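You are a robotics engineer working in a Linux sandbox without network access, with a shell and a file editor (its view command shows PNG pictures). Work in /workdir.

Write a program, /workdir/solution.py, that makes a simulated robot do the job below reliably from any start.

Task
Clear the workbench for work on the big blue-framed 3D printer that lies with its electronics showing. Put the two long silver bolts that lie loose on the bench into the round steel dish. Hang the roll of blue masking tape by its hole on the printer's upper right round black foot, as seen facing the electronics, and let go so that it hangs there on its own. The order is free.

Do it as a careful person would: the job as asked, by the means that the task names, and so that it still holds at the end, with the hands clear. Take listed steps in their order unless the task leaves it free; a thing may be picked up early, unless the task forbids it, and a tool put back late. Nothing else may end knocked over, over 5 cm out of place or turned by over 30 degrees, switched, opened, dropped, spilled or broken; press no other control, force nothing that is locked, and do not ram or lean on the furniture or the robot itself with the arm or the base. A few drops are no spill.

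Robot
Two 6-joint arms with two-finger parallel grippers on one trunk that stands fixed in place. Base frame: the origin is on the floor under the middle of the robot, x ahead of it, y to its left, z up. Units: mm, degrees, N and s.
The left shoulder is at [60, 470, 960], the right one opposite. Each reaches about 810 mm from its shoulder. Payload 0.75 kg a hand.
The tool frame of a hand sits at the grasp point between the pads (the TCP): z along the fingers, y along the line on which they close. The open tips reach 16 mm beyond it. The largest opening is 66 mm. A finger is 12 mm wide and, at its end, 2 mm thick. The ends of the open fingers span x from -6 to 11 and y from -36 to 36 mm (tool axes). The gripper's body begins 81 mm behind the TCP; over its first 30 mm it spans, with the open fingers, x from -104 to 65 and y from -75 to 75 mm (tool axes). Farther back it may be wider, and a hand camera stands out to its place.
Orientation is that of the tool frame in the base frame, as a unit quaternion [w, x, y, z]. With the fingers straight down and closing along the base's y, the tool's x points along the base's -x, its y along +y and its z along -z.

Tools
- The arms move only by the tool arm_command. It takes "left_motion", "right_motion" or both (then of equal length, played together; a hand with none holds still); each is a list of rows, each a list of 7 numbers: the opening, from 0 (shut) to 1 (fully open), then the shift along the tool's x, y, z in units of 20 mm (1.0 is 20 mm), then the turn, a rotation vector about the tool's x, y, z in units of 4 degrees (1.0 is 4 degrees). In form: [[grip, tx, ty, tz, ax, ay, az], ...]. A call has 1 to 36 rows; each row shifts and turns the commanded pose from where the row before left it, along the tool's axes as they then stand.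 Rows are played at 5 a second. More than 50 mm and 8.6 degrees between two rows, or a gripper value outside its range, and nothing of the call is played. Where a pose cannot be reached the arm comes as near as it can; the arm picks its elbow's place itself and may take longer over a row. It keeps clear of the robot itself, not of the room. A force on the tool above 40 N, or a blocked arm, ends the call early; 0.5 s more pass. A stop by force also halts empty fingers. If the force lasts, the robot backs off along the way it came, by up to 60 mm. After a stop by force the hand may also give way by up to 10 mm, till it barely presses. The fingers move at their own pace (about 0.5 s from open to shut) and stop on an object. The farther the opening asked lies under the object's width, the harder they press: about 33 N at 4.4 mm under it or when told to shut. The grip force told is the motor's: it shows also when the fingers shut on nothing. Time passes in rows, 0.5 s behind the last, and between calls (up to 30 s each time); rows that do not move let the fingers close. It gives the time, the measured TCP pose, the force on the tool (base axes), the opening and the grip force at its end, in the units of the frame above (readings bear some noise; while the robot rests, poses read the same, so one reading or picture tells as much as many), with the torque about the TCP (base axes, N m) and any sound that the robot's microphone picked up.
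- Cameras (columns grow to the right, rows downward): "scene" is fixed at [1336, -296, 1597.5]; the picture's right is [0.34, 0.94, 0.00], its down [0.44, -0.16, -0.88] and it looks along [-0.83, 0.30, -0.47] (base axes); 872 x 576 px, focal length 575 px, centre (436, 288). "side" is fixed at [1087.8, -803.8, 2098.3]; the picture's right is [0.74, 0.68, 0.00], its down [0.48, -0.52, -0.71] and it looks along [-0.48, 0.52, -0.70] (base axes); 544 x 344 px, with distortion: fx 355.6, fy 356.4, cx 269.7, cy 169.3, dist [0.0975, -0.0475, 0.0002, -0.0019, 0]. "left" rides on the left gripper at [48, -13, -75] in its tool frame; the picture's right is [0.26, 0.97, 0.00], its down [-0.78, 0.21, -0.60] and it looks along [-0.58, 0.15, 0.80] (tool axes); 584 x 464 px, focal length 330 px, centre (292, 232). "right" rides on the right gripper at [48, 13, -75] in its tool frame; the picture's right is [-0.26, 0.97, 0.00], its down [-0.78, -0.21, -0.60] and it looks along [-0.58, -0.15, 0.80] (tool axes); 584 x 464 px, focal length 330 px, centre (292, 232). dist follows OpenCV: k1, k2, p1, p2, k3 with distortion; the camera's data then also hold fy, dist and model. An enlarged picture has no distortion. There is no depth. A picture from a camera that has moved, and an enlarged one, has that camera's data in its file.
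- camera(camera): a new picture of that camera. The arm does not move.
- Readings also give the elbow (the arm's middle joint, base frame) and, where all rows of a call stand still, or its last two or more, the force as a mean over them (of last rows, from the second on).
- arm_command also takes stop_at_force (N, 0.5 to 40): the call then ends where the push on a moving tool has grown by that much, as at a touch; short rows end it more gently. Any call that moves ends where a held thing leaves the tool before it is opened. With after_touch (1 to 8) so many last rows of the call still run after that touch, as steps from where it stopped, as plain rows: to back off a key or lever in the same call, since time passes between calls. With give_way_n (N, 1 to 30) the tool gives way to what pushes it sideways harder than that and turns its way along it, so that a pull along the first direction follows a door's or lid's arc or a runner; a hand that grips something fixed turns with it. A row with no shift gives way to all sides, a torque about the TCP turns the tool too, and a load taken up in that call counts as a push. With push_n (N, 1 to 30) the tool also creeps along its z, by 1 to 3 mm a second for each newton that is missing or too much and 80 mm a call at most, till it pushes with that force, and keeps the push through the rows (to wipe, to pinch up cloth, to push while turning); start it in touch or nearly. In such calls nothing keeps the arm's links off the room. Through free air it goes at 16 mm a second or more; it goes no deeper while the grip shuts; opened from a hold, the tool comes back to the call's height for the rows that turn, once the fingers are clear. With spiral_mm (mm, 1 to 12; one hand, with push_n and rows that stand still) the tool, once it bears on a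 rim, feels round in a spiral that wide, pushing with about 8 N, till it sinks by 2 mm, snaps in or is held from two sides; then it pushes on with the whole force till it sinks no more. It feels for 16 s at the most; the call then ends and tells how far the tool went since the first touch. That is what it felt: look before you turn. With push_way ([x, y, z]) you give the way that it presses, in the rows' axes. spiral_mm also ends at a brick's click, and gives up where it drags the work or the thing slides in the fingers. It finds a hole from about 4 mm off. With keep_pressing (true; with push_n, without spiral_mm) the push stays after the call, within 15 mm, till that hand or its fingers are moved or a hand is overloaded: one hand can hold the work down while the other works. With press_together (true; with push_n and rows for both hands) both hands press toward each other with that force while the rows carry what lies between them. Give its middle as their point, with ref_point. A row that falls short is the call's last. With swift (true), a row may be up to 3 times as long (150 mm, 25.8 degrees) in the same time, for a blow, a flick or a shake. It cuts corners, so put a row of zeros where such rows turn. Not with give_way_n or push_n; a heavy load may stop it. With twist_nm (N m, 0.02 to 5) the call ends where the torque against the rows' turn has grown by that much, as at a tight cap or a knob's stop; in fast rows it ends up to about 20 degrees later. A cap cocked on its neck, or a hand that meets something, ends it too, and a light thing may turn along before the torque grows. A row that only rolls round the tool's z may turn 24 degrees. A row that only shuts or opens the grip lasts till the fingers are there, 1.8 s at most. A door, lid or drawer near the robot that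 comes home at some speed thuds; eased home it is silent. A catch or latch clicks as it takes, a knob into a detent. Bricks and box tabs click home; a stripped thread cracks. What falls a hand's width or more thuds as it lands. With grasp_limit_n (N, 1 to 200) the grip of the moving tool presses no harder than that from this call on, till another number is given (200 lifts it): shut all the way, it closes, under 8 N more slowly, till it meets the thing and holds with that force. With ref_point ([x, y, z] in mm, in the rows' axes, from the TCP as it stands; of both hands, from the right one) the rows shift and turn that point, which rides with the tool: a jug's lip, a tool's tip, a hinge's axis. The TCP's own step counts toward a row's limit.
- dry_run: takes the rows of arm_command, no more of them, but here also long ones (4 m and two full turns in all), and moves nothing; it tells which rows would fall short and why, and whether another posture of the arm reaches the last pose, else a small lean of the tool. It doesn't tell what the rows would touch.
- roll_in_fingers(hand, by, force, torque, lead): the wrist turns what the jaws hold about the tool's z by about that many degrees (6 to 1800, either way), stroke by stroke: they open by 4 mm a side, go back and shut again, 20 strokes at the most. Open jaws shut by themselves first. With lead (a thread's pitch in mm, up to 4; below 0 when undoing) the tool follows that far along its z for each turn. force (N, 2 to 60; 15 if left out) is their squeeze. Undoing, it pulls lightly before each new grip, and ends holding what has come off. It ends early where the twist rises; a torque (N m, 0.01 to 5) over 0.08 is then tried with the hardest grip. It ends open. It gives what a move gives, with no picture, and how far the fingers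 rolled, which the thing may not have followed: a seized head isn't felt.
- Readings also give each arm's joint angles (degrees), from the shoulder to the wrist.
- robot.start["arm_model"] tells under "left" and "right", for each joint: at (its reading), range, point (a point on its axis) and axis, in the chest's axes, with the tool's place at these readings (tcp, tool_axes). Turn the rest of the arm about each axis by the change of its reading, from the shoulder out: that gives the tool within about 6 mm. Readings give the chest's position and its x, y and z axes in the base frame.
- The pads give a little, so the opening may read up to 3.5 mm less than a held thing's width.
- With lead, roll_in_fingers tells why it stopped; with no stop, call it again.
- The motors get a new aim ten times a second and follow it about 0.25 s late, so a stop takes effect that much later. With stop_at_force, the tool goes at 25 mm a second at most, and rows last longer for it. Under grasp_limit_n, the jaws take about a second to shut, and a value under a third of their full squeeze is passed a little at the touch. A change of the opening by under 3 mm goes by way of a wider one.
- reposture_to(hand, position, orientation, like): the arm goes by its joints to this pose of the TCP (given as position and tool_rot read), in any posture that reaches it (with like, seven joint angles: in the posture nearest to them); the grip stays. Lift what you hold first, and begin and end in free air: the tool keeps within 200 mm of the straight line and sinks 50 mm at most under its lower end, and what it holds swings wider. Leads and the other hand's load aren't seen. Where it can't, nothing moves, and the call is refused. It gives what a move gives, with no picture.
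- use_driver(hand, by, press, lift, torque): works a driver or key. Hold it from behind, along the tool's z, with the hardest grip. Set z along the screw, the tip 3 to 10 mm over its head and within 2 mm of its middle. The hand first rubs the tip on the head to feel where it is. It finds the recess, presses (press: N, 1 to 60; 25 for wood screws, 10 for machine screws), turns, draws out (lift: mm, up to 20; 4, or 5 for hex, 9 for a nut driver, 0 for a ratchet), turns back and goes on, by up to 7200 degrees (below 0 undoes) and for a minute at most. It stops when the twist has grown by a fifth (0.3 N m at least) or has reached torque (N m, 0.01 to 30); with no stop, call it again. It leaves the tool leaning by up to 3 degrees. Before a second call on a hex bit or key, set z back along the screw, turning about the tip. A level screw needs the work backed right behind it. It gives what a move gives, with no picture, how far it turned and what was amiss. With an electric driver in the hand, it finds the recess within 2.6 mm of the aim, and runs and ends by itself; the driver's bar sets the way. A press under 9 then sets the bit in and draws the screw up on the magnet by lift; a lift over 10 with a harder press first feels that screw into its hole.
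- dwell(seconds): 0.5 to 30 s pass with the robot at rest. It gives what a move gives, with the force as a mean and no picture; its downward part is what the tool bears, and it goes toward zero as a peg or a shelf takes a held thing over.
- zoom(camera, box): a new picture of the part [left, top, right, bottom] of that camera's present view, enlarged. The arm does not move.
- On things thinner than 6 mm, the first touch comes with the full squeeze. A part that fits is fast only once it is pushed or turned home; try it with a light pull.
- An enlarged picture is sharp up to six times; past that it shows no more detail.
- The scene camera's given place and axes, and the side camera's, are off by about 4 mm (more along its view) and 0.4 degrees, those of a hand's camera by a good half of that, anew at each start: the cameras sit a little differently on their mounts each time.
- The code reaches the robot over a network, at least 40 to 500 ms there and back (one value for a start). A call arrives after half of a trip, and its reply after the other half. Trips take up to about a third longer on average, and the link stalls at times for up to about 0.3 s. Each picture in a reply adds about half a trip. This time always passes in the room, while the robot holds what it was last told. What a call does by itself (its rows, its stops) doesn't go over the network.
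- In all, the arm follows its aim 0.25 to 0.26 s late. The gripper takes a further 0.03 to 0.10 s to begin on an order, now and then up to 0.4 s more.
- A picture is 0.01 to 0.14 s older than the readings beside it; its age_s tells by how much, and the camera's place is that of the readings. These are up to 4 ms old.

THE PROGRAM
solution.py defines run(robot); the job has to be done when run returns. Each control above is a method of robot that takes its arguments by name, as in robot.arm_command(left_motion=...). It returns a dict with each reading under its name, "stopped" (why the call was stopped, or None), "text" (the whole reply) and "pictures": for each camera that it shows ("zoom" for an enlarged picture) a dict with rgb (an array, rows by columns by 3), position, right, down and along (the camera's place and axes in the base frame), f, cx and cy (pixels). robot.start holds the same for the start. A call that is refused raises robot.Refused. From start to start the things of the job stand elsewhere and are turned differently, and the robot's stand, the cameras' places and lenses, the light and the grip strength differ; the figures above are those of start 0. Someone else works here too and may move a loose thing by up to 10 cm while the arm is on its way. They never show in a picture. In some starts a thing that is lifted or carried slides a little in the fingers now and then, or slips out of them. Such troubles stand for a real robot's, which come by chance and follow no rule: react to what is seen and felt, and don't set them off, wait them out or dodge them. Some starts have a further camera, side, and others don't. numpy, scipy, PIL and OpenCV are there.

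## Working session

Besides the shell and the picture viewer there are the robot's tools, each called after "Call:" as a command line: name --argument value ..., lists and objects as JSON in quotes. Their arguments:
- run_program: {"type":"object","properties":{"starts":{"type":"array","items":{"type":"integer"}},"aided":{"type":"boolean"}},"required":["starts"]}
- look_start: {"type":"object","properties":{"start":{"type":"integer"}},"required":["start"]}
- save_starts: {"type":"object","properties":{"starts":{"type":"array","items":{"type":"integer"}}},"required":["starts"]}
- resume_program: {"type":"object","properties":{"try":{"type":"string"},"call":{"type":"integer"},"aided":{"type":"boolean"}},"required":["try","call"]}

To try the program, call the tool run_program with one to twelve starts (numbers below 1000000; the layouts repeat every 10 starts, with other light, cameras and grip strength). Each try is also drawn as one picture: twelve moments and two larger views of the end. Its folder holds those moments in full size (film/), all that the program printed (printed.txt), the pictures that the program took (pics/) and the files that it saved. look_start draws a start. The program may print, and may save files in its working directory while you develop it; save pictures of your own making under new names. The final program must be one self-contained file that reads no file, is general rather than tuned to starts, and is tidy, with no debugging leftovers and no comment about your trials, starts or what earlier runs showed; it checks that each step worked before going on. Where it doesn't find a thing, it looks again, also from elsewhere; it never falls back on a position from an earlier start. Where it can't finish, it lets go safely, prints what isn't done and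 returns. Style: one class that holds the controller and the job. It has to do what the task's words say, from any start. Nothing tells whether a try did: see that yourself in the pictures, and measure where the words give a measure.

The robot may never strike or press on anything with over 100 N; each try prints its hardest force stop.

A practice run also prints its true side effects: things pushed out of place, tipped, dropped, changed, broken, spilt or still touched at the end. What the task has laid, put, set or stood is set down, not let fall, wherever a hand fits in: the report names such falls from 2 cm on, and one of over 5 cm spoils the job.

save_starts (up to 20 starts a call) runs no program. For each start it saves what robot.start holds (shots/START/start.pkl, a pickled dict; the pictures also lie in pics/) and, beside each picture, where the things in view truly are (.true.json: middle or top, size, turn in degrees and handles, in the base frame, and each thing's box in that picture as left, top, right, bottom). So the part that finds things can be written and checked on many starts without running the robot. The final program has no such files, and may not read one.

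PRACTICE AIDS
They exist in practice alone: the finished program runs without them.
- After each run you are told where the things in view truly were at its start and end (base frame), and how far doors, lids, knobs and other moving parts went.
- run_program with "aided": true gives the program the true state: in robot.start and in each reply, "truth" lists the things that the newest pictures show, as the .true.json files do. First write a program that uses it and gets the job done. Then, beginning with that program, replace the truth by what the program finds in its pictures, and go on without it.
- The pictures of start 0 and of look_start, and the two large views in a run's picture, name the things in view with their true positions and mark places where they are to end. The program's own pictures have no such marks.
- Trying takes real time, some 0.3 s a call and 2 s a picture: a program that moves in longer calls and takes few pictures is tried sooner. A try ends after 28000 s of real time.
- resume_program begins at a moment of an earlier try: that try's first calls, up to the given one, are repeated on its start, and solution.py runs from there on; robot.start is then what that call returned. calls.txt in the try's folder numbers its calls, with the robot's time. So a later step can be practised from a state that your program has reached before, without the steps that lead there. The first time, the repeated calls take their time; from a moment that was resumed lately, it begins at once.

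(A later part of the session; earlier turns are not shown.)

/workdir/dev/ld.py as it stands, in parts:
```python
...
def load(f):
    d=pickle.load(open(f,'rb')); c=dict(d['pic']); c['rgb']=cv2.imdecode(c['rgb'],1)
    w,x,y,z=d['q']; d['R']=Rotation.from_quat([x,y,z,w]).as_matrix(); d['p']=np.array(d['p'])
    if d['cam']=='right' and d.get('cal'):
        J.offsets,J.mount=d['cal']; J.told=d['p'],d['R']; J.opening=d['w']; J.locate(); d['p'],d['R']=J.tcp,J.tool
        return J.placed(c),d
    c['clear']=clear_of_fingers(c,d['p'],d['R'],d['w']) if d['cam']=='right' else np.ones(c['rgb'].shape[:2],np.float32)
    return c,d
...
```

```bash
cd /workdir/dev; cat job.py; cat rec.py go.py lg.sh ld.py
```

```text
    # Finding things

    def withdraw(self):
        """Takes the hand up from where it works and back to where it started."""
        if self.way_back:
            self.swing(*self.way_back)
            self.way_back = []
        self.rise(BENCH_Z + 110)
        self.swing(self.home)

    def rise(self, height):
        """Lifts the hand, drawing it in a little, till all of it is above a height."""
        lift = height - self.lowest(self.tcp, self.tool)
        if lift > 5:
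            self.glide(self.tcp + lift * (UP - 0.3 * heading(bearing(self.tcp - self.shoulder))))

    def overviews(self, height):
        """Pictures of the bench from one place after another, each with the middle and the half
        size of the part that it shows at that height above the bench."""
        self.withdraw()
        tiles = [np.array([x, y, BENCH_Z + height]) for x in (450, 660) for y in (-420, -130)]
        for camera in self.fixed_cameras:
            yield [(self.fixed_picture(camera, tile, np.array([160, 200, 10])), tile, (115, 155)) for tile in tiles]
        for tile in tiles:
            pose = self.view_of(tile, 330.0)
            if pose:
                self.swing(pose)
                yield [(self.hand_picture(), tile, (170, 200))]

    def view_of(self, point, distance):
        """The steepest safe pose that shows a point on the bench to the hand camera."""
        ahead = bearing(point - self.shoulder)
        for lean, side in product(range(10, 61, 5), (0, 20, 40)):
            tcp, tool = viewing(point, leaning(ahead + side, lean)[:, 2], distance, -heading(ahead + side))
            if self.ease(tcp, tool) > 20 and self.room(tcp + hand_points(FULL_OPENING) @ tool.T) > 25:
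                return tcp, tool
        return None

    def search(self, finder, height):
        """Looks all over the bench for a round thing that stands so high."""
        for views in self.overviews(height):
            finds = [found for found in (finder(picture, tile, half, leeway=1.0) for picture, tile, half in views) if found]
            note('  search', finder.__name__, [(f[0], f[2]) for f in finds])  #dbg
            best = max(finds, key=lambda found: found[2], default=None)
            if best and best[2] > 0.35:
                return best[0]
        return None

    def search_tape(self):
        self.tape = self.search(find_tape, TAPE_WIDTH)
        return self.tape is not None

    def search_dish(self):
        self.dish = self.search(find_dish, DISH_HEIGHT)
        return self.dish is not None

    def search_printer(self):
        """Finds the printer's frame, and from it about where its upper right foot is."""
        for camera in self.fixed_cameras * 2:
            corner, cover = find_printer(self.fixed_picture(camera, np.array([600, 300, BENCH_Z + 220]), np.array([450, 500, 260])))
            note('  printer', camera, corner, cover)  #dbg
            if cover > 0.3:
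                self.foot = np.array([*corner[:2], BENCH_Z + 10.0]) + FOOT_FROM_CORNER
                return True
        return False

    def loose_bolts(self, picture, middle, half):
        """The bolts on the bench in a picture, without what lies in the dish or out of reach."""
        return [bolt for bolt in find_bolts(picture, middle, half)
                if bolt[2] > 0.28 and np.linalg.norm((bolt[0] - self.shoulder)[:2]) < BOLT_REACH
                and np.linalg.norm((bolt[0] - self.dish)[:2]) > FLOOR_RADIUS]

    def search_bolts(self, shunned):
        """Looks all over the bench till it sees a bolt that is at none of the shunned places."""
        for views in self.overviews(BOLT_AXIS_HEIGHT):
            self.bolts = []
            for bolt in sorted((b for view in views for b in self.loose_bolts(*view)), key=lambda b: -b[2]):
                if all(np.linalg.norm(bolt[0] - place) > 12 for place in shunned + [b[0] for b in self.bolts]):
                    self.bolts.append(bolt)
            note('  search bolts', self.bolts)  #dbg
            if self.bolts:
                return True
        return False

    def room(self, points):
        """Least distance of points from the printer, its belt ends and the dish."""
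        gaps = [np.inf]
        if self.foot is not None:
            gaps.append(np.maximum(self.foot[1] - 27 - points[:, 1], self.foot[0] - 10 - points[:, 0]).min())
            gaps += [gap_to_rod(points, self.foot + belt, EY, 50.0).min() - 12 for belt in BELTS_FROM_FOOT]
        if self.dish is not None:
            gaps.append(gap_to_drum(points, self.dish, DISH_RADIUS, BENCH_Z + DISH_HEIGHT).min())
        return min(gaps)

    # Tape

    def hanging_pose(self, middle, axis):
        """Tool axes for hanging the tape as it is held, and by how many degrees they leave it
        askew: where the arm is too short to hold it square to the foot, it goes on at a slant."""
        square = axes(-EX, UP) @ axes(axis, EY).T

        def worth(choice):
            tool = turn(choice[0] * UP) @ turn(choice[1] * EX) @ square
            poses = [(self.hole_at(gap, drop) - tool @ middle, tool) for gap, drop in ((35, 10), (0, 19))]
            twist = self.joints_for(*poses[0])[0][5]
            return min(*(self.ease(*pose) for pose in poses), 16) * 1.5 - choice[0] - 0.05 * abs(choice[1] + 20) - 99 * (twist < 0)

        askew, roll = max(product(range(0, 31, 2), range(-45, 16, 4)), key=worth)
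        return turn(askew * UP) @ turn(roll * EX) @ square, askew

    def hole_at(self, gap, drop):
        """Middle of the tape's near face with its far face a gap from the foot's plate."""
        return self.foot + [FOOT_LENGTH / 2 - TAPE_WIDTH - gap, 0.0, -drop]

    def stations(self, tool):
        """The way from over the bench to beside the foot, round the printer's corner."""
        return [(np.array([430.0, self.foot[1] - 260, BENCH_Z + 220]), turn(-45 * EX) @ tool),
                (self.foot + [-45, -205, -80], turn(-20 * EX) @ tool)]

    def nominal_hold(self, lean):
        """Middle and axis of the tape's upper face, in tool axes, when it is grasped at that lean."""
        frame = about(1, 180 - lean)
        return TIP + frame @ [0.6 * GRASP_DEPTH * np.tan(np.radians(lean)), 46.0, GRASP_DEPTH], frame[:, 2]

    def measure_foot(self):
        """Finds the foot with the hand camera from two sides and crosses the lines of sight."""
        tool = self.hanging_pose(*self.nominal_hold(35))[0]
        self.rise(BENCH_Z + 90)
        self.swing(*self.stations(tool))
        self.way_back = self.stations(tool)[::-1]
        sights = []
        for azimuth, rise, distance in ((22, -4, 180), (8, 20, 180), (24, 14, 200), (14, 6, 220)):
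            way = heading(azimuth) + np.tan(np.radians(rise)) * UP
            poses = [viewing(self.foot, way, distance, turn(roll * EX) @ EY) for roll in range(-60, 1, 10)]
            pose = max(poses, key=lambda p: min(self.ease(*p), 25) - 99 * (self.joints_for(*p)[0][5] < 0))
            if self.ease(*pose) < 3:
                continue
            self.swing(pose)
            picture = self.hand_picture(self.foot, np.array([10, 55, 55]))
            found = find_foot(picture, self.foot, 45.0)
            note('  foot', found, self.ease(*pose))  #dbg
            if found:
                sights.append((found[0], unit(found[0] - picture["position"])))
                weights = [np.eye(3) - 0.99 * np.outer(sight, sight) for _, sight in sights]
                self.foot = np.linalg.solve(sum(weights), sum(w @ place for w, (place, _) in zip(weights, sights)))
                if len(sights) > 1 and max(np.linalg.norm(np.cross(self.foot - place, sight)) for place, sight in sights) < 3:
                    note('  FOOT', self.foot)  #dbg
                    return True
        return False

    def tape_grasp(self):
        """Tool axes and lean for taking the tape by its wall: upright, since it then slides least
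        in the fingers, but leaning enough to reach both the tape and the foot."""
        needed = 20 + self.hanging_pose(*self.nominal_hold(20))[1]
        ahead, best = bearing(self.tape - self.shoulder), (-np.inf, None, None)
        for lean, side in product((24, 28, 32, 36, 40), range(0, 81, 8)):
            tool = leaning(ahead + side, lean, True)
            tcp = self.tape - tool @ self.nominal_hold(lean)[0]
            ease, room = self.ease(tcp, tool), self.room(tcp + hand_points(TAPE_OPENING) @ tool.T)
            worth = min(ease, 20) + min(room, 20) - 0.3 * abs(lean - needed - 4) - 0.05 * abs(side - 24)
            if ease > 3 and room > 3 and worth > best[0]:
                best = worth, tool, lean
        note('  tape grasp', best[0], best[2], needed)  #dbg
        return best[1:]

    def pick_tape(self):
        """Takes the tape up, looking again all the way down. Gives the lean, or None."""
        tool, lean = self.tape_grasp()
        if tool is None:
            return None
        self.grip = TAPE_OPENING
        middle, back = self.nominal_hold(lean)[0], UP - 0.3 * heading(bearing(tool[:, 2]))
        above = lambda height: self.tape - tool @ middle + height * back
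        self.rise(BENCH_Z + 80)
        self.swing(*self.way_back, (above(95), tool))
        self.way_back = []
        for height, spread in ((32, 110), (0, 40), (None, 20)):
            found = find_tape(self.hand_picture(), self.tape, (spread, spread), leeway=2.0, tilt_leeway=2.0)
            note('  tape', found and (found[0], found[2]))  #dbg
            shift = np.linalg.norm(found[0] - self.tape) if found else np.inf
            if found:
                self.tape = np.array([*found[0][:2], BENCH_Z + TAPE_WIDTH])
            if shift > (25 if height else 12):
                self.glide(self.tcp + max(above(70)[2] - self.tcp[2], 0) * back)
                self.tape = self.tape if found else None
                return None
            if height is not None:
                self.bring(above(height), tool, within=5.0, pace=12.0)
        self.set_grip(0.0)
        if not 12 < self.opening < 25:
            self.set_grip(TAPE_OPENING)
        self.glide(self.tcp + 70 * back, pace=10.0)
        if self.holds_tape():
            return lean
        self.tape = None
        return None

    def holds_tape(self):
        return self.grip == 0 and self.opening > 10

    def held_tape(self, hold):
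        """How the tape sits in the fingers now; as before if it cannot be made out."""
        lean = np.degrees(np.arctan2(hold[1][0], -hold[1][2]))
        return find_held_tape(self.hand_picture(), self.tcp, self.tool, lean, (hold[0] - TIP) @ hold[1]) or hold

    def thread_tape(self, hold):
        """Carries the held tape to the foot and seats it there. Tells whether it sits."""
        hold = self.held_tape(hold)
        tool, askew = self.hanging_pose(*hold)
        way = self.stations(tool)
        self.swing(*way, (self.hole_at(50, 6) - 15 * EY - tool @ hold[0], tool), pace=24.0)
        self.way_back = way[::-1] if self.tcp[2] > way[1][0][2] - 60 else []
        for _ in range(3):
            if not self.holds_tape():
                break
            hold = self.held_tape(hold)
            tool, askew = self.hanging_pose(*hold)
            touch = PLATE_HALF_WIDTH * np.tan(np.radians(askew))
            note('  askew', askew, self.ease(self.hole_at(0, 19) - tool @ hold[0], tool))  #dbg
            for gap, drop, pace in ((24 + touch, 9, 10.0), (7 + touch, 11, 6.0), (touch - 3, 17, 4.0), (touch - 3, 22, 4.0)):
                goal = self.hole_at(gap, drop) - tool @ hold[0]
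                if not (self.bring(goal, tool, 5.0, pace) if gap > 20 else self.glide(goal, tool, pace, touching=drop > 15)):
                    break
                hold = self.held_tape(hold) if drop != 17 else hold
                off = self.tcp + self.tool @ hold[0] - self.hole_at(touch, 19)
                note('  off', off)  #dbg
            else:
                if off[0] > -5 and abs(off[1]) < 9 and off[2] < 6:
                    return True
            self.glide(self.hole_at(45, 8) - tool @ hold[0], tool, 8.0)
        return False

    def tape_hangs(self):
        """Tells whether the hand camera sees the tape hang from the foot."""
        found = find_tape(self.hand_picture(), self.hole_at(2, 19), (20, 20), -EX, 6.0, 10.0)
        note('  hung', found and (found[0] - self.hole_at(0, 19), found[1] * 57.3, found[2]))  #dbg
        return bool(found) and found[2] > 0.3 and np.linalg.norm(found[0] - self.hole_at(2, 19)) < 14

    def lay_tape_back(self, hold):
        """Sets the held tape down flat where it was taken from."""
        tool = self.tape_grasp()[0]
        tool = turn(np.degrees(np.cross(tool @ hold[1], UP))) @ tool
        self.swing(*self.way_back, (self.tape + 50 * UP - tool @ hold[0], tool), pace=24.0)
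        self.way_back = []
        self.glide(self.tape - 2 * UP - tool @ hold[0], tool, 8.0, touching=True)
        self.set_grip(TAPE_OPENING)
        self.rise(BENCH_Z + 70)

    def hang_tape(self):
        if not any(self.measure_foot() for _ in range(2)):
            return False
        for _ in range(7):
            if self.tape is None and not self.search_tape():
                return False
            lean = self.pick_tape()
            if lean is None:
                continue
            if self.thread_tape(self.nominal_hold(lean)):
                self.set_grip(32.0)
                self.set_grip(52.0)
                self.glide(self.tcp + [-50, -12, 0], pace=8.0)
                self.robot.dwell(seconds=2.0)
                self.tape = None
                if self.tape_hangs():
                    return True
            elif self.holds_tape():
                self.lay_tape_back(self.held_tape(self.nominal_hold(lean)))
            else:
                self.tape = None
        return False

    # Bolts

    def inspect_dish(self):
        """Looks down into the dish for its place and for what lies in it."""
        for _ in range(3):
            pose = None if self.dish is None else self.view_of(self.dish, 240.0)
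            if pose:
                self.rise(BENCH_Z + 75)
                self.swing(*self.way_back, pose)
                self.way_back = []
                picture = self.hand_picture()
                found = find_dish(picture, self.dish, (110, 110), leeway=2.0)
                note('  dish', found)  #dbg
                if found and found[2] > 0.3:
                    shift, self.dish = np.linalg.norm(found[0] - self.dish), found[0]
                    if shift < 25:
                        self.contents = dish_contents(picture, self.dish)
                        return True
                    continue
            if not self.search_dish():
                return False
        return False

    def bolt_grasp(self, middle, way):
        """Where the fingertips take a bolt, the tool axes and the opening. The hand leans along
        the bolt, as it must to reach into the dish, and keeps clear of what lies about."""
        others = [bolt for bolt in self.bolts if np.linalg.norm(bolt[0] - middle) > 6]
        best = -np.inf, None
        for azimuth, lean, tilt, slide, opening in product(bearing(way) + np.array([0, 180]), (22, 32, 12), (0, -12, 12, -24, 24), (0, -9, 9), (26, 18)):
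            tool = turn(tilt * way) @ leaning(azimuth, lean)
            tip = np.array([*(middle + slide * way)[:2], BENCH_Z + 2.0])
            points = tip + (hand_points(opening) - TIP) @ tool.T
            room = min(self.room(points), *(gap_to_rod(points, *b[:2], BOLT_LENGTH / 2).min() - 4 for b in others), 8)
            if self.tape is not None:
                room = min(room, gap_to_drum(points, self.tape, TAPE_RADIUS, BENCH_Z + TAPE_WIDTH).min())
            ease = min(self.ease(tip + lift * UP - tool @ TIP, tool) for lift in (0, 60))
            twist = self.joints_for(tip - tool @ TIP, tool)[0][5]
            worth = (2 * room + min(ease, 20) + 3 * min(ease, 5) - 0.15 * abs(lean - 22) - 0.25 * abs(tilt)
                     - 0.3 * abs(slide) + 0.25 * opening - 0.02 * abs(twist))
            if ease > 1 and worth > best[0]:
                best = worth, (tip, tool, opening)
        return best[1]

    def pick_bolt(self, middle, way):
        """Takes a bolt up, looking again on the way down. Gives its middle and its direction in
        tool axes, or None."""
        for height in (85, 85, 85, 22, 22, 22):
            grasp = self.bolt_grasp(middle, way)
            if grasp is None:
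                return None
            tip, tool, self.grip = grasp
            pose = tip + height * UP - tool @ TIP, tool
            if np.linalg.norm((pose[0] - self.tcp)[:2]) > 20 or np.linalg.norm(turn_vector(tool @ self.tool.T)) > 25:
                self.rise(BENCH_Z + 70)
                self.swing((pose[0] + (85 - height) * UP, tool))
            elif height == 85:
                continue
            if height < 85:
                self.bring(*pose, pace=15.0)
            self.bolts = self.loose_bolts(self.hand_picture(), middle, (120, 120))
            note('  bolts', self.bolts)  #dbg
            if not self.bolts:
                return None
            found = min(self.bolts, key=lambda bolt: np.linalg.norm(bolt[0] - middle))
            steady = np.linalg.norm(found[0] - middle) < 8 and abs(found[1] @ way) > 0.96
            tip, middle, way = tip + found[0] - middle, *found[:2]
            if steady and height < 85:
                break
        else:
            return None
        self.glide(tip - 4 * UP - tool @ TIP, tool, 6.0, touching=True)
        if (self.tcp + self.tool @ TIP)[2] > BENCH_Z + 4:
            self.glide(tip - 8 * UP - tool @ TIP, tool, 6.0, touching=True)
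        self.set_grip(0.0)
        across = self.tool[:, 1]
        way = unit(np.cross(UP, across))
        hold = self.tool.T @ (middle - self.tcp) * [1, 0, 1], self.tool.T @ way
        if not self.holds_bolt():
            self.set_grip(grasp[2])
        self.glide(self.tcp + 66 * UP, pace=12.0)
        return hold if self.holds_bolt() else None

    def holds_bolt(self):
        return self.grip == 0 and 2 < self.opening < 10

    def bolt_place(self, hold):
        """Tool axes and the bolt's middle, from the middle of the dish's floor, for laying the
        held bolt where neither it nor the fingers touch the wall or what lies there already."""
        floor = np.array([*self.dish[:2], BENCH_Z + FLOOR_HEIGHT + BOLT_AXIS_HEIGHT])
        rod = np.linspace(-1, 1, 9)[:, None] * BOLT_LENGTH / 2
        things = np.vstack([self.contents, [[0, 0, -99]], *(middle + rod * way for middle, way in self.laid)])
        nearest = cKDTree(things)
        level = hold[1] * np.sign(hold[1][0])
        hand = hand_points(RELEASE_OPENING) - hold[0]
        best = -np.inf, None
        for angle, radius, slant, slide, tilt, sense in product(range(0, 360, 15), (31, 35), (0,), (-6, 0, 6), (0, 10, 20), (-1, 1)):
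            out, way = heading(angle), sense * heading(angle + 90 + slant)
            middle = radius * out + slide * way
            tool = turn(-tilt * np.cross(UP, out)) @ axes(way, EY @ np.eye(3) * 0 + np.cross(UP, way)) @ axes(level, EY).T
            if tool[2, 2] > 0:
                tool = turn(180 * way) @ tool
            ease = self.ease(floor + middle - tool @ hold[0], tool)
            if ease < 3:
                continue
            points, bolt = middle + hand @ tool.T, middle + rod * way
            rim = DISH_HEIGHT - FLOOR_HEIGHT - BOLT_AXIS_HEIGHT
            wall = FLOOR_RADIUS + (DISH_RADIUS - 3 - FLOOR_RADIUS) * np.clip(points[:, 2] / rim, 0, 1)
            inside = np.maximum(wall - np.linalg.norm(points[:, :2], axis=1), points[:, 2] - rim)
            gaps = np.array([inside.min(), FLOOR_RADIUS - 1 - np.linalg.norm(bolt, axis=1).max(),
                             nearest.query(bolt)[0].min() - 3, nearest.query(points[:12])[0].min() - 1])
            twist = self.joints_for(floor + middle - tool @ hold[0], tool)[0][5]
            worth = -np.exp(-gaps / 3).sum() * 10 + 0.2 * min(ease, 18) - 0.03 * tilt - 0.01 * abs(twist)
            if worth > best[0]:
                best = worth, (tool, middle, way), gaps, (angle, radius, slide, tilt, ease)
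        note('  place', best[0], *best[2:])  #dbg
        return best[1]

    def lay_bolt(self, hold):
        """Lays the held bolt on the dish's floor. Tells whether it did."""
        for _ in range(4):
            place = self.bolt_place(hold)
            if place is None:
                break
            tool, middle, way = place
            above = lambda height: np.array([*self.dish[:2], BENCH_Z + FLOOR_HEIGHT + BOLT_AXIS_HEIGHT + height]) + middle - tool @ hold[0]
            self.swing((above(48), tool), pace=28.0)
            for height in (2, None):
                if not self.holds_bolt():
                    return False
                found = find_dish(self.hand_picture(), self.dish, (15, 15), leeway=2.0)
                note('  dish', found)  #dbg
                if not found or np.linalg.norm(found[0] - self.dish) > 10:
                    break
                if height is not None:
                    self.dish = found[0] if found[2] > 0.3 else self.dish
                    if np.linalg.norm((above(0) - self.tcp)[:2]) > 3:
                        self.glide(above(44), tool, 10.0)
                    self.glide(above(height), tool, 8.0, touching=True)
            else:
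                if self.tcp[2] > above(7)[2]:
                    self.glide(above(-2), tool, 6.0, touching=True)
                held = self.holds_bolt()
                self.set_grip(RELEASE_OPENING)
                self.glide(self.tcp + 55 * unit(UP - tool[:, 2]), pace=10.0)
                if held:
                    self.laid.append((middle, way))
                return held
            self.rise(BENCH_Z + 65)
            if not self.inspect_dish():
                break
        return False

    def stow_bolts(self):
        """Puts the loose bolts into the dish. Gives how many are missing there."""
        shunned = []
        for _ in range(10):
            if not self.inspect_dish() or len(self.laid) == BOLT_COUNT:
                break
            if not self.bolts and not self.search_bolts(shunned):
                break
            middle, way, _ = self.bolts[0]
            rest = self.bolts[1:]
            hold = self.pick_bolt(middle, way)
            note('  hold', hold)  #dbg
            self.bolts = rest if hold and self.lay_bolt(hold) else []
        return BOLT_COUNT - len(self.laid)

    def work(self):
        self.search_printer()
        self.search_dish()
        for _ in range(4):
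            if self.search_tape() and self.calibrate():
                break
        print('tape', self.hang_tape())
        print('bolts missing', self.stow_bolts())
        self.withdraw()


import pickle
np.set_printoptions(precision=1, suppress=True, linewidth=250)
LOG = open('log.txt', 'w')
TAG = ['']
def note(*a):
    print(*[round(float(x), 2) if isinstance(x, (float, np.floating)) else x for x in a], file=LOG, flush=True)
class Recorder:
    def __init__(s, robot):
        s.r = robot; s.start = robot.start; s.Refused = robot.Refused; s.n = 0; s.last = robot.start; s.job = None
    def __getattr__(s, name):
        def call(**kw):
            o = getattr(s.r, name)(**kw); s.n += 1
            if 'right_position' in o: s.last = o
            for line in o['text'].split('\n'):
                if any(k in line for k in ('sound', 'heard', 'short', 'left the', 'slip')): note('   TEXT', line)
            if name in ('camera', 'zoom'):
                import inspect
                who = [f.function for f in inspect.stack()[1:6] if f.function not in ('hand_picture', 'enlarged', 'fixed_picture', '<listcomp>', '<genexpr>')][0]
                pic = list(o['pictures'].values())[0]
                pic = dict(pic, rgb=cv2.imencode('.png', pic['rgb'])[1])
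                T = [t for t in o.get('truth', []) if t['name'] in ('40 mm M5 bolt', 'masking tape', 'bolt dish', 'rubber foot') or 'M5' in t['name'] or 'screw' in t['name']]
                pickle.dump(dict(pic=pic, cam=kw['camera'], zoom=name == 'zoom', truth=T, p=s.last['right_position'], q=s.last['right_tool_rot'], w=s.last['right_grip_width'], cal=s.job and (s.job.offsets, s.job.mount)), open(f'{s.n:03d}_{kw["camera"]}{"Z" if name == "zoom" else ""}_{who}.pkl', 'wb'))
                note(' pic', s.n, kw['camera'], name, who, *[f"{t['name'][-4:]}{[int(v) for v in t['centre']]}/{t['yaw']:.0f}/{t['tilt']}" for t in T if t['name'] in ('40 mm M5 bolt', 'masking tape', 'bolt dish')])
            return o
        return call

def run(robot):
    robot = Recorder(robot); robot.job = Job(robot); robot.job.work()
#!/bin/bash
sed -e 's/array//g; s/np.float64//g; s/\([0-9]\.[0-9][0-9]\)[0-9]*/\1/g; s/  */ /g; s/\[ /[/g; s/ \]/]/g' "$1"
import sys,pickle,glob,os,cv2,numpy as np
sys.path.insert(0,'/workdir/dev')
_s=open('/workdir/dev/vis.py').read()+open('/workdir/dev/ctl.py').read()+open('/workdir/dev/job.py').read() if not os.path.exists('/workdir/dev/main.py') else open('/workdir/dev/main.py').read()
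def note(*a): pass
exec(_s)
from mont import mont
np.set_printoptions(precision=1,suppress=True,linewidth=220)
class _R: start=pickle.load(open('/workdir/shots/0/start.pkl','rb'))
J=Job(_R)
def load(f):
    d=pickle.load(open(f,'rb')); c=dict(d['pic']); c['rgb']=cv2.imdecode(c['rgb'],1)
    w,x,y,z=d['q']; d['R']=Rotation.from_quat([x,y,z,w]).as_matrix(); d['p']=np.array(d['p'])
    if d['cam']=='right' and d.get('cal'):
        J.offsets,J.mount=d['cal']; J.told=d['p'],d['R']; J.opening=d['w']; J.locate(); d['p'],d['R']=J.tcp,J.tool
        return J.placed(c),d
    c['clear']=clear_of_fingers(c,d['p'],d['R'],d['w']) if d['cam']=='right' else np.ones(c['rgb'].shape[:2],np.float32)
    return c,d
def tr(d,name): return [np.array(t['centre']) for t in d['truth'] if t['name']==name]
```

View /workdir/start0/pics/000_scene.png

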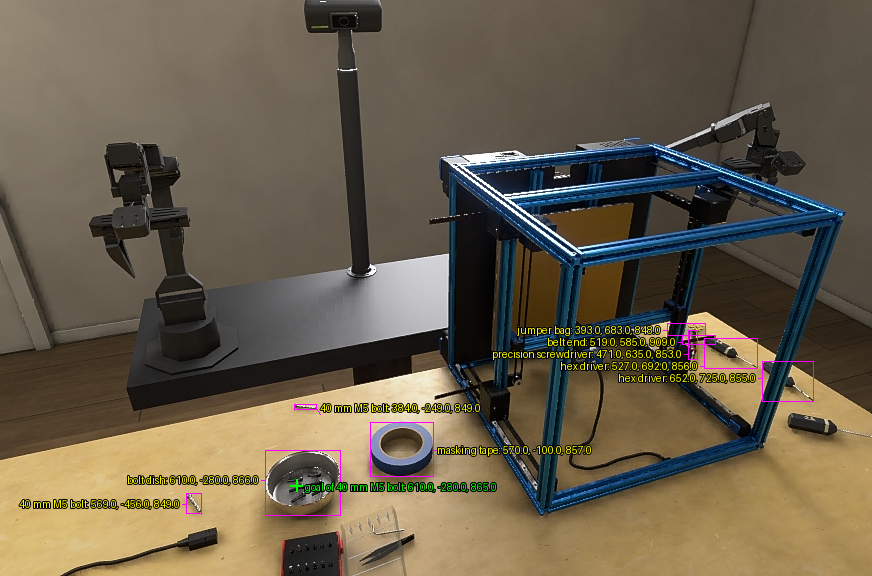

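```bash
cd /workdir; ls runs runs/009* | head -80; ls shots; cat dev/t19.py; python3 - <<'E'
import json
T=json.load(open('/workdir/shots/0/pics/000_scene.true.json')) if False else None
import glob
f=glob.glob('/workdir/shots/0/**/*scene*.true.json',recursive=True)
print(f)
T=json.load(open(f[0]))
for t in (T if isinstance(T,list) else T['things']): print({k:v for k,v in t.items() if k!='box'})
E
```

```text
runs:
002_start19
003_start19
004_start19
005_start5
005_start7
006_start1
007_start1
007_start2
007_start6
008_start1
008_start17
008_start2
009_start10
009_start12
009_start17

runs/009_start10:
003_right_calibrate.pkl
005_right_calibrate.pkl
007_right_calibrate.pkl
010_right_calibrate.pkl
012_right_calibrate.pkl
014_right_calibrate.pkl
016_right_calibrate.pkl
017_right_run.pkl
019_right_run.pkl
021_right_run.pkl
024_right_held.pkl
026_right_held.pkl
028_right_held.pkl
032_right_held.pkl
035_right_held.pkl
040_right_held.pkl
045_right_run.pkl
047_right_run.pkl
050_right_held.pkl
052_right_held.pkl
054_right_held.pkl
058_right_held.pkl
061_right_held.pkl
066_right_held.pkl
071_right_run.pkl
073_right_run.pkl
076_right_held.pkl
078_right_held.pkl
080_right_held.pkl
084_right_held.pkl
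087_right_held.pkl
092_sceneZ_run.pkl
094_right_run.pkl
096_right_run.pkl
099_right_held.pkl
101_right_held.pkl
103_right_held.pkl
107_right_held.pkl
110_right_held.pkl
115_right_held.pkl
120_right_run.pkl
122_right_run.pkl
125_right_held.pkl
127_right_held.pkl
129_right_held.pkl
133_right_held.pkl
136_right_held.pkl
141_right_held.pkl
146_right_run.pkl
148_right_run.pkl
151_right_held.pkl
153_right_held.pkl
155_right_held.pkl
159_right_held.pkl
162_right_held.pkl
167_right_held.pkl
172_right_run.pkl
174_right_run.pkl
177_right_held.pkl
179_right_held.pkl
181_right_held.pkl
185_right_held.pkl
0
1
10
11
12
13
14
15
16
17
18
19
2
3
4
5
6
7
8
9
import ld
from ld import *
import time
ld.note=lambda *a: print(*a)
c,d=load(sorted(glob.glob('/workdir/runs/008_start1/*rightZ_run.pkl'))[-1]); J.contents=dish_contents(c,np.array([609.3,-229,887])); print(len(J.contents),J.contents.min(0),J.contents.max(0))
J.offsets=np.zeros(6)
for dx,dy in ((0,0),(0,50),(50,0),(50,100)):
    o=np.array([dx,dy,0.]); J.foot=o+[288,91,1281]; J.tape=o+[570,-100,870]; J.dish=o+[610,-280,887]; J.laid=[]
    t=time.time(); Rg,lean=J.tape_grasp(); hold=J.nominal_hold(lean); print('==',dx,dy,'lean',lean,time.time()-t)
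    for th in (lean,lean-12):
        h=J.nominal_hold(th); R,ask=J.hanging_pose(*h); 
        back=UP-0.3*heading(bearing(Rg[:,2])); S=[(J.tape-Rg@hold[0],Rg),(J.tape-Rg@hold[0]+70*back,Rg),*J.stations(R),(J.hole_at(50,6)-15*EY-R@h[0],R),(J.hole_at(0,19)-R@h[0],R)]
        Q=[J.joints_for(*s)[0] for s in S]; ring=np.vstack([h[0]+56*spokes(h[1],24)-k*h[1] for k in (0,25)]); P=np.vstack([hand_points(18),ring])
        room=[round(min(J.room(p+P@T.T) for p,T in map(J.pose_of,np.linspace(a,b,20)))) for a,b in zip(Q[:-2],Q[1:-1])]
        print(' th',th,'askew',ask,'ease',[round(J.ease(*s)) for s in S],'twist',[round(q[5]) for q in Q],'room',room)
    for azimuth, rise, distance in ((22, -4, 180), (8, 20, 180), (24, 14, 200), (14, 6, 220)):
        way = heading(azimuth) + np.tan(np.radians(rise)) * UP
        poses = [viewing(J.foot, way, distance, turn(roll * EX) @ EY) for roll in range(-60, 1, 10)]
        pose = max(poses, key=lambda p: min(J.ease(*p), 25) - 99 * (J.joints_for(*p)[0][5] < 0)); print('  view',round(J.ease(*pose)),J.joints_for(*pose)[0].round(),round(J.room(pose[0]+hand_points(66)@pose[1].T)),end='')
    print()
    T=leaning(0,22); hold=(TIP+T.T@[0,0,1.4],T.T@EX)
    for k in range(2):
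        t=time.time(); tool,m,w=J.bolt_place(hold); J.laid.append((m,w)); print('   ',m,w,tool[:,2],round(time.time()-t,1))
['/workdir/shots/0/pics/000_scene.true.json']
{'name': '40 mm M5 bolt', 'centre': [569.0, -456.0, 849.0], 'size': [45.0, 8.0, 7.0], 'yaw': 25.0, 'tilt': 0, 'foot_top_z': [845.0, 852.0]}
{'name': 'bolt dish', 'centre': [610.0, -280.0, 866.0], 'size': [120.0, 117.0, 42.0], 'yaw': -90.0, 'tilt': 0, 'foot_top_z': [845.0, 887.0]}
{'name': '40 mm M5 bolt', 'centre': [384.0, -249.0, 849.0], 'size': [45.0, 8.0, 7.0], 'yaw': 63.0, 'tilt': 0, 'foot_top_z': [845.0, 852.0]}
{'name': 'masking tape', 'centre': [570.0, -100.0, 857.0], 'size': [112.0, 112.0, 25.0], 'yaw': -90.0, 'tilt': 0, 'foot_top_z': [845.0, 870.0]}
{'name': 'jumper bag', 'centre': [393.0, 683.0, 848.0], 'size': [102.0, 72.0, 6.0], 'yaw': -90.0, 'tilt': 0, 'foot_top_z': [845.0, 851.0]}
{'name': 'hex driver', 'centre': [527.0, 692.0, 856.0], 'size': [128.0, 25.0, 21.0], 'yaw': 10.0, 'tilt': 0, 'foot_top_z': [845.0, 866.0]}
{'name': 'precision screwdriver', 'centre': [471.0, 635.0, 853.0], 'size': [115.0, 19.0, 16.0], 'yaw': -39.0, 'tilt': 0, 'foot_top_z': [845.0, 861.0]}
{'name': 'belt end', 'centre': [519.0, 585.0, 909.0], 'moves': 'turns', 'axis': [0.0, 0.0, 1.0], 'pivot': [520.0, 530.0, 912.0], 'now': 0.0, 'shut_open': [0.0, 85.0]}
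{'name': 'hex driver', 'centre': [652.0, 725.0, 855.0], 'size': [128.0, 24.0, 21.0], 'yaw': -4.0, 'tilt': 0, 'foot_top_z': [845.0, 866.0]}
```

```bash
cd /workdir/dev; cat > build.sh <<'E'
#!/bin/bash
cd /workdir/dev; cat vis.py ctl.py job.py rec.py go.py > ../solution.py; python3 -m pyflakes ../solution.py 2>/dev/null || python3 -m py_compile ../solution.py
E
chmod +x build.sh; ./build.sh; cat > l.sh <<'E'
#!/bin/bash
# usage: l.sh run  [grep-v pattern]
/workdir/dev/lg.sh /workdir/runs/$1/log.txt | sed -e 's/bolt\[[^]]*\][^ ]* //g; s/dish\[[^]]*\][^ ]*//g' | cut -c1-${W:-190}
E
chmod +x l.sh
```

```text
(no output)
```

Call:
run_program --starts '[11]' --aided true

```text
start 11: the program ran to its end; ended at 339 s after 162 calls; force stops 0; side effects: bin bolt is still touched; picture: runs/010_start11/film.png
truly, at the start (base frame, mm): 40 mm M5 bolt middle [456.0, -329.0, 849.0], turned 104.0 degrees; bolt dish middle [610.0, -230.0, 866.0], turned -90.0 degrees; 40 mm M5 bolt middle [443.0, -224.0, 849.0], turned -67.0 degrees; masking tape middle [570.0, -50.0, 857.0], turned -90.0 degrees; belt end middle [519.0, 626.0, 1266.0], turned to 0.0 degrees (shut 0.0, open 85.0); rubber foot middle [288.0, 558.0, 1281.0], turned -90.0 degrees; jumper bag middle [393.0, 733.0, 848.0], turned -90.0 degrees; belt end middle [519.0, 635.0, 909.0], turned to 0.0 degrees (shut 0.0, open 85.0); precision screwdriver middle [471.0, 685.0, 853.0], turned -39.0 degrees; hex driver middle [527.0, 742.0, 856.0], turned 10.0 degrees; terminal cover middle [335.0, 428.0, 1156.0], turned -90.0 degrees; rubber foot middle [288.0, 558.0, 868.0], turned -90.0 degrees; stepper driver middle [334.0, 396.0, 1139.0], turned -90.0 degrees; hex driver middle [652.0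, 775.0, 855.0], turned -4.0 degrees; stepper driver middle [334.0, 396.0, 1123.0], turned -90.0 degrees; stepper driver middle [334.0, 396.0, 1108.0], turned -90.0 degrees
truly, at the end (base frame, mm): 40 mm M5 bolt middle [288.0, -465.0, 1148.0], turned 0.0 degrees; bolt dish middle [610.0, -230.0, 866.0], turned -90.0 degrees; 40 mm M5 bolt middle [607.0, -262.0, 863.0], turned 180.0 degrees; masking tape middle [287.0, 142.0, 1262.0], turned -95.0 degrees; belt end middle [519.0, 626.0, 1266.0], turned to 0.0 degrees (shut 0.0, open 85.0); rubber foot middle [288.0, 558.0, 1281.0], turned -90.0 degrees; jumper bag middle [393.0, 733.0, 848.0], turned -90.0 degrees; belt end middle [519.0, 635.0, 909.0], turned to 0.0 degrees (shut 0.0, open 85.0); precision screwdriver middle [471.0, 685.0, 853.0], turned -39.0 degrees; hex driver middle [527.0, 742.0, 856.0], turned 10.0 degrees; terminal cover middle [335.0, 428.0, 1156.0], turned -90.0 degrees; rubber foot middle [288.0, 558.0, 868.0], turned -90.0 degrees; stepper driver middle [334.0, 396.0, 1139.0], turned -90.0 degrees; hex driver middle [652.0, 775.0, 855.0], turned -4.0 degrees; stepper driver middle [334.0, 396.0, 1123.0], turned -90.0 degrees; stepper driver middle [334.0, 396.0, 1108.0], turned -90.0 degrees
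truly, parts that move: belt end turns from 0 (shut) to 85 (open) degrees: 0 at the start, 0 to 0 on the way, 0 at the end; belt end turns from 0 (shut) to 85 (open) degrees: 0 at the start, 0 to 0 on the way, 0 at the end; belt end turns from 0 (shut) to 85 (open) degrees: -0 at the start, -0 to -0 on the way, -0 at the end; belt end turns from 0 (shut) to 85 (open) degrees: 0 at the start, 0 to 0 on the way, 0 at the end; belt end turns from 0 (shut) to 85 (open) degrees: -0 at the start, -0 to -0 on the way, -0 at the end; printer power switch turns from -11 (shut) to 11 (open) degrees: -11 at the start, -11 to -11 on the way, -11 at the end; upper right motor pulley turns from 0 (shut) to 360 (open) degrees: -0 at the start, -0 to -0 on the way, -0 at the end; tweezers leg turns from 0 (shut) to 4 (open) degrees: -0 at the start, -0 to -0 on the way, -0 at the end
tape True
bolts missing 1
```

```bash
cd /workdir/dev; W=200 ./l.sh 010_start11 | awk '/hung/{f=1} f' | head -120
```

```text
 hung (([4.6, 0.3, -2.5]), ([-57.1, -0.2, -5.]), 0.62)
 move 35 p [568.8 -261.5 1044.2] err [2.8 -0.6 7.8] [0.6 -0.7 0.5] F [-20.9, -7.2, -9.3] w 52.5 q [21 28 54 5 81 -4] t 130.7
 pic 61 right camera inspect_dish  tape[287, 142, 1262]/-95/95
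 dish (([616.3, -235.5, 887.]), np.float32(0.99), 0.74)
 move 16 p [297.7 -470.7 1167.4] err [-3. -0.5 9.] [0.3 -2.3 0.3] F [11.6, 0.6, 7.5] w 52.5 q [-1 -21 90 1 109 0] t 134.9
 pic 63 scene zoom overviews  tape[287, 142, 1262]/-95/95
 pic 64 scene zoom overviews  tape[287, 142, 1262]/-95/95
 pic 65 scene zoom overviews  tape[287, 142, 1262]/-95/95
 pic 66 scene zoom overviews  tape[287, 142, 1262]/-95/95
 search bolts [(([444. , -225.4, 848.4]), ([-0.4, 0.9, -0.]), 0.65), (([457.6, -331.7, 848.4]), ([-0.2, 1. , 0.]), 0.65)]
 move 23 p [448.2 -229.5 946.8] err [2.6 -0.8 -0.9] [-0.4 0.1 -0.2] F [-11.2, -4.7, -0.7] w 25.8 q [22 21 85 22 75 -97] t 145.4
 pic 68 right camera pick_bolt  tape[287, 142, 1262]/-95/95
 bolts []
 hold None
 move 18 p [571.2 -265.6 1032.9] err [0.6 -1.8 -2.4] [-0.4 0.3 0.2] F [-15.5, -5.3, -5.1] w 25.8 q [20 29 54 4 81 -3] t 151.8
 pic 70 right camera inspect_dish  tape[287, 142, 1262]/-95/95
 dish (([616.1, -235.7, 887.7]), np.float32(0.99), 0.68)
 move 16 p [297.1 -470. 1163.1] err [-3.6 0.2 4.7] [0.4 -1.4 0.4] F [9.8, 0.8, 7.6] w 25.8 q [-1 -20 91 1 109 0] t 156.1
 pic 72 scene zoom overviews  tape[287, 142, 1262]/-95/95
 pic 73 scene zoom overviews  tape[287, 142, 1262]/-95/95
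 pic 74 scene zoom overviews  tape[287, 142, 1262]/-95/95
 pic 75 scene zoom overviews  tape[287, 142, 1262]/-95/95
 search bolts [(([444. , -225.3, 848.4]), ([-0.4, 0.9, 0.]), 0.65), (([457.6, -331.7, 848.4]), ([-0.2, 1. , -0.]), 0.65)]
 move 23 p [446. -227.7 944.5] err [0.5 0.9 -3.3] [-0.3 0.2 -0.3] F [-11.8, -4.5, -0.3] w 25.8 q [23 21 86 23 75 -97] t 166.7
 pic 77 right camera pick_bolt  tape[287, 142, 1262]/-95/95
 bolts [(([445.7, -219.9, 848.4]), ([-0.4, 0.9, 0.]), 0.62)]
 move 8 p [447.4 -223.8 881.8] err [0.3 -0.6 -3.] [-0.1 0.1 -0.] F [3.7, 1.2, 4.7] w 25.8 q [23 26 91 24 65 -101] t 170.5
 pic 79 right camera pick_bolt  tape[287, 142, 1262]/-95/95
 bolts [(([447.6, -224.8, 848.4]), ([-0.4, 0.9, -0.]), 0.75)]
 move 8 p [449.3 -228.2 863.] err [0.3 -0. 4.2] [0.3 0. -0.4] F [4.3, 0.8, 14.0] w 26.3 q [22 28 92 25 62 -103] t 174.2
 grip 0.0 w 5.5 p [449.3 -228.5 862.9]
 move 10 p [450.1 -231.6 928.2] err [0.8 -3.1 -0.7] [-0.4 -0. 0.] F [-0.2, 0.0, -8.2] w 5.5 q [22 22 87 23 72 -98] t 178.4
 hold (([1.8, 0. , 15.]), ([0.9, 0. , -0.4]))
 place -4.87 [7.7 8.7 5. 2.5] (270, 31, 0, 20, (24.04))
 move 27 p [611.2 -261.2 918.] err [-0.8 0.6 -6.1] [0.1 0.6 0.2] F [-18.8, -10.8, -1.6] w 5.5 q [30 44 54 -29 73 32] t 184.8
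 pic 84 right camera lay_bolt  tape[287, 142, 1262]/-95/95
 dish (([616.9, -236. , 884.7]), np.float32(0.83), 0.2)
 move 9 p [612.6 -261.3 878.] err [0.6 0.4 -0.] [-0.2 0.3 0.1] F [2.8, 1.6, 7.0] w 5.5 q [30 46 58 -30 68 35] t 187.6
 pic 86 right camera lay_bolt  tape[287, 142, 1262]/-95/95
 dish (([616.4, -235.9, 888.4]), np.float32(0.58), 0.20)
 grip 12.0 w 11.1 p [613.9 -262.8 878.1]
 move 10 p [602.1 -252.9 928.7] err [-0.9 0.8 -2.6] [-0.1 0.4 -0.3] F [3.0, 0.7, -7.2] w 11.7 q [31 43 54 -29 75 33] t 192.0
 move 3 p [596.8 -254.7 934.5] err [-2.3 -0.6 -5.2] [-0.5 1. -0.4] F [-0.2, -1.0, -9.6] w 11.7 q [31 42 54 -29 76 33] t 193.4
 move 10 p [570.1 -263.3 1039.5] err [-0.5 0.8 3.5] [0.2 -0.6 -0.3] F [23.6, 9.1, 7.4] w 11.7 q [21 29 55 4 80 -3] t 196.3
 pic 91 right camera inspect_dish  tape[287, 142, 1262]/-95/95
 dish (([616.3, -235.7, 887.3]), np.float32(0.99), 0.66)
 move 16 p [460.6 -335.7 951.4] err [2.3 -0.4 3.6] [-0. -0.9 -0.2] F [16.4, 1.9, 0.3] w 25.2 q [8 15 95 23 72 -100] t 201.4
 pic 93 right camera pick_bolt  tape[287, 142, 1262]/-95/95
 bolts []
 hold None
 move 16 p [571. -264.2 1033.2] err [0.2 -0.1 -2.4] [-0.4 0.3 0.4] F [-6.3, -2.3, 0.7] w 25.2 q [21 29 54 4 81 -3] t 207.3
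 pic 95 right camera inspect_dish  tape[287, 142, 1262]/-95/95
 dish (([616. , -235.6, 887.3]), np.float32(0.99), 0.7)
 move 16 p [296.9 -470.4 1163.4] err [-3.8 -0.2 5.] [0.4 -1.3 0.] F [10.6, 1.0, 7.7] w 25.2 q [-1 -20 91 1 109 0] t 211.6
 pic 97 scene zoom overviews  tape[287, 142, 1262]/-95/95
 pic 98 scene zoom overviews  tape[287, 142, 1262]/-95/95
 pic 99 scene zoom overviews  tape[287, 142, 1262]/-95/95
 pic 100 scene zoom overviews  tape[287, 142, 1262]/-95/95
 search bolts [(([457.6, -331.6, 848.4]), ([-0.2, 1. , 0.]), 0.66)]
 move 21 p [458.6 -334.4 946.9] err [0.2 0.8 -0.9] [-0. 0.1 -0.3] F [1.1, -1.0, 5.3] w 25.2 q [9 15 95 23 73 -100] t 221.4
 pic 102 right camera pick_bolt  tape[287, 142, 1262]/-95/95
 bolts []
 hold None
 move 16 p [570.5 -264. 1029.3] err [0.1 -0. -6.4] [-0.5 0.7 0.2] F [-8.0, -3.1, -1.0] w 25.2 q [21 30 55 4 81 -3] t 227.2
 pic 104 right camera inspect_dish  tape[287, 142, 1262]/-95/95
 dish (([616. , -235.5, 887.3]), np.float32(0.99), 0.70)
 move 16 p [298.1 -470.1 1162.7] err [-2.6 0.1 4.3] [0.1 -1.3 0.2] F [10.0, 1.0, 6.3] w 25.2 q [0 -20 91 0 109 0] t 231.4
 pic 106 scene zoom overviews  tape[287, 142, 1262]/-95/95
 pic 107 scene zoom overviews  tape[287, 142, 1262]/-95/95
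 pic 108 scene zoom overviews  tape[287, 142, 1262]/-95/95
 pic 109 scene zoom overviews  tape[287, 142, 1262]/-95/95
 search bolts [(([457.6, -331.7, 848.4]), ([-0.2, 1. , 0.]), 0.65)]
 move 21 p [458.7 -334.7 946.6] err [0.4 0.6 -1.2] [-0.1 0.1 -0.3] F [2.7, -1.0, 5.4] w 25.2 q [9 15 95 23 73 -100] t 241.1
 pic 111 right camera pick_bolt  tape[287, 142, 1262]/-95/95
 bolts [(([460.3, -327.9, 848.4]), ([-0.2, 1. , 0.]), 0.59)]
 move 8 p [461.7 -331.9 884.4] err [0.5 -0.4 -0.4] [0. 0.1 -0.] F [1.3, -1.1, 4.7] w 25.2 q [9 21 98 24 64 -106] t 244.8
 pic 113 right camera pick_bolt  tape[287, 142, 1262]/-95/95
 bolts [(([461.2, -333.3, 848.4]), ([-0.2, 1. , 0.]), 0.75)]
 move 8 p [462.8 -337.5 862.8] err [0.7 -0.7 4.] [0.2 0.1 -0.2] F [-2.9, -1.2, 12.6] w 24.8 q [8 23 100 25 62 -109] t 248.6
 grip 0.0 w 6.1 p [463.8 -337.9 862.6]
 move 10 p [464.1 -341.2 928.1] err [0.3 -3.3 -0.5] [-0.3 -0.1 -0.4] F [0.1, -0.2, -9.2] w 6.1 q [8 17 95 23 71 -104] t 252.8
 hold (([0.7, 0. , 15.]), ([0.9, -0. , -0.4]))
 place -11.18 [3. 8.7 4. 1.2] (0, 31, 0, 10, (17.14))
 move 14 p [643.9 -241.7 915.5] err [-0.6 -1.2 -8.9] [-0.6 1.2 0.] F [-28.4, -7.7, -3.1] w 6.1 q [16 54 35 19 78 -78] t 256.6
 pic 118 right camera lay_bolt  tape[287, 142, 1262]/-95/95
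 dish (([616.9, -234.1, 885.7]), np.float32(0.94), 0.20)
 move 9 p [645.4 -239.9 879.4] err [0.9 0.6 1.1] [0.1 -0.1 0.1] F [30.4, 7.6, -0.2] w 6.1 q [16 53 43 20 69 -81] t 259.5
 pic 120 right camera lay_bolt  tape[287, 142, 1262]/-95/95
 dish None
 move 6 p [632. -246.4 925.5] err [0.1 -1.1 -2.6] [0.1 -0. 0.1] F [20.8, 7.5, -2.4] w 6.1 q [15 47 46 20 72 -81] t 261.7
 move 3 p [628.9 -249.1 937.1] err [0.5 -1.3 -1.] [0. 0. -0.1] F [25.8, 7.5, -0.8] w 6.1 q [15 45 46 20 73 -80] t 263.1
 move 15 p [569.9 -263.3 1036.3] err [-0.5 0.6 0.6] [-0.2 0.2 0.3] F [23.5, 8.5, 5.4] w 6.1 q [21 29 54 4 81 -3] t 266.9
 pic 124 right camera inspect_dish  tape[287, 142, 1262]/-95/95
 dish (([616. , -235.7, 887.]), np.float32(0.98), 0.66)
 place -12.2 [3. 8.7 3. 1.2] (0, 31, 0, 10, (17.15))
 move 17 p [646.5 -242. 921.5] err [1.9 -1.2 -2.8] [0.3 0. -0.3] F [-16.2, -3.5, -0.3] w 6.1 q [15 53 36 20 76 -78] t 271.5
 pic 126 right camera lay_bolt  tape[287, 142, 1262]/-95/95
 dish None
 move 3 p [642.8 -242.7 928.5] err [-1.9 0.1 0.4] [0.1 0.6 -0.3] F [33.8, 9.0, 2.9] w 6.1 q [15 52 36 20 77 -78] t 273.1
 move 3 p [637.6 -244. 937.8] err [-2.5 -0.2 -0.4] [0.1 0.4 0.] F [22.9, 6.5, -0.5] w 6.1 q [15 50 38 20 78 -78] t 274.6
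 move 14 p [568.8 -264.6 1035.5] err [-1.7 -0.4 0.1] [-0.2 0.1 0.5] F [24.2, 7.4, 6.1] w 6.1 q [21 29 55 4 81 -3] t 278.8
 pic 130 right camera inspect_dish  tape[287, 142, 1262]/-95/95
 dish (([616. , -235.5, 887.2]), np.float32(0.97), 0.67)
 place -12.07 [3. 8.7 3.1 1.2] (0, 31, 0, 10, (17.13))
 move 17 p [647. -241.5 920.1] err [2.5 -1. -4.2] [0.2 0.1 -0.5] F [-30.4, -6.6, -4.8] w 6.1 q [15 53 36 20 77 -78] t 283.4
 pic 132 right camera lay_bolt  tape[287, 142, 1262]/-95/95
 dish None
 move 3 p [643.9 -243.4 925.2] err [-0.9 -1. -2.9] [-0.2 1. 0.1] F [4.0, 1.8, -6.8] w 6.1 q [15 53 35 20 79 -78] t 285.0
 move 3 p [639.2 -244.9 939.6] err [-1. -0.1 1.5] [0.1 0.3 -0.3] F [23.7, 6.3, -0.9] w 6.1 q [15 51 35 20 80 -77] t 286.4
 move 14 p [567.3 -265. 1035.7] err [-3.1 -1.1 0.1] [0.1 0. 0.3] F [18.2, 5.6, 1.6] w 6.1 q [20 28 56 4 80 -3] t 290.7
 pic 136 right camera inspect_dish  tape[287, 142, 1262]/-95/95
 dish (([616.2, -235.7, 887.1]), np.float32(0.96), 0.66)
 place -13.68 [3. 8.7 2. 1.2] (0, 31, 0, 10, (17.07))
 move 17 p [646.6 -241.2 921.3] err [1.8 -0.5 -3.] [-0.1 0.1 -0.4] F [-30.2, -7.1, -4.4] w 6.1 q [15 53 35 19 77 -78] t 295.3
 pic 138 right camera lay_bolt  tape[287, 142, 1262]/-95/95
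 dish None
 move 3 p [643.8 -242.6 930.3] err [-0.9 -0.6 2.2] [0.2 0.4 -0.2] F [34.8, 9.5, 3.6] w 6.1 q [15 52 35 19 78 -78] t 296.9
 move 3 p [641.2 -243.9 939.] err [-0.4 -0.5 0.9] [-0. -0. 0.1] F [22.8, 5.5, -1.2] w 6.1 q [15 51 36 19 79 -77] t 298.3
 move 14 p [568.1 -263.9 1036.] err [-2.6 0.1 0.5] [-0.4 0. 0.4] F [17.5, 4.7, 2.2] w 6.1 q [21 29 55 4 81 -3] t 302.5
 pic 142 right camera inspect_dish  tape[287, 142, 1262]/-95/95
```

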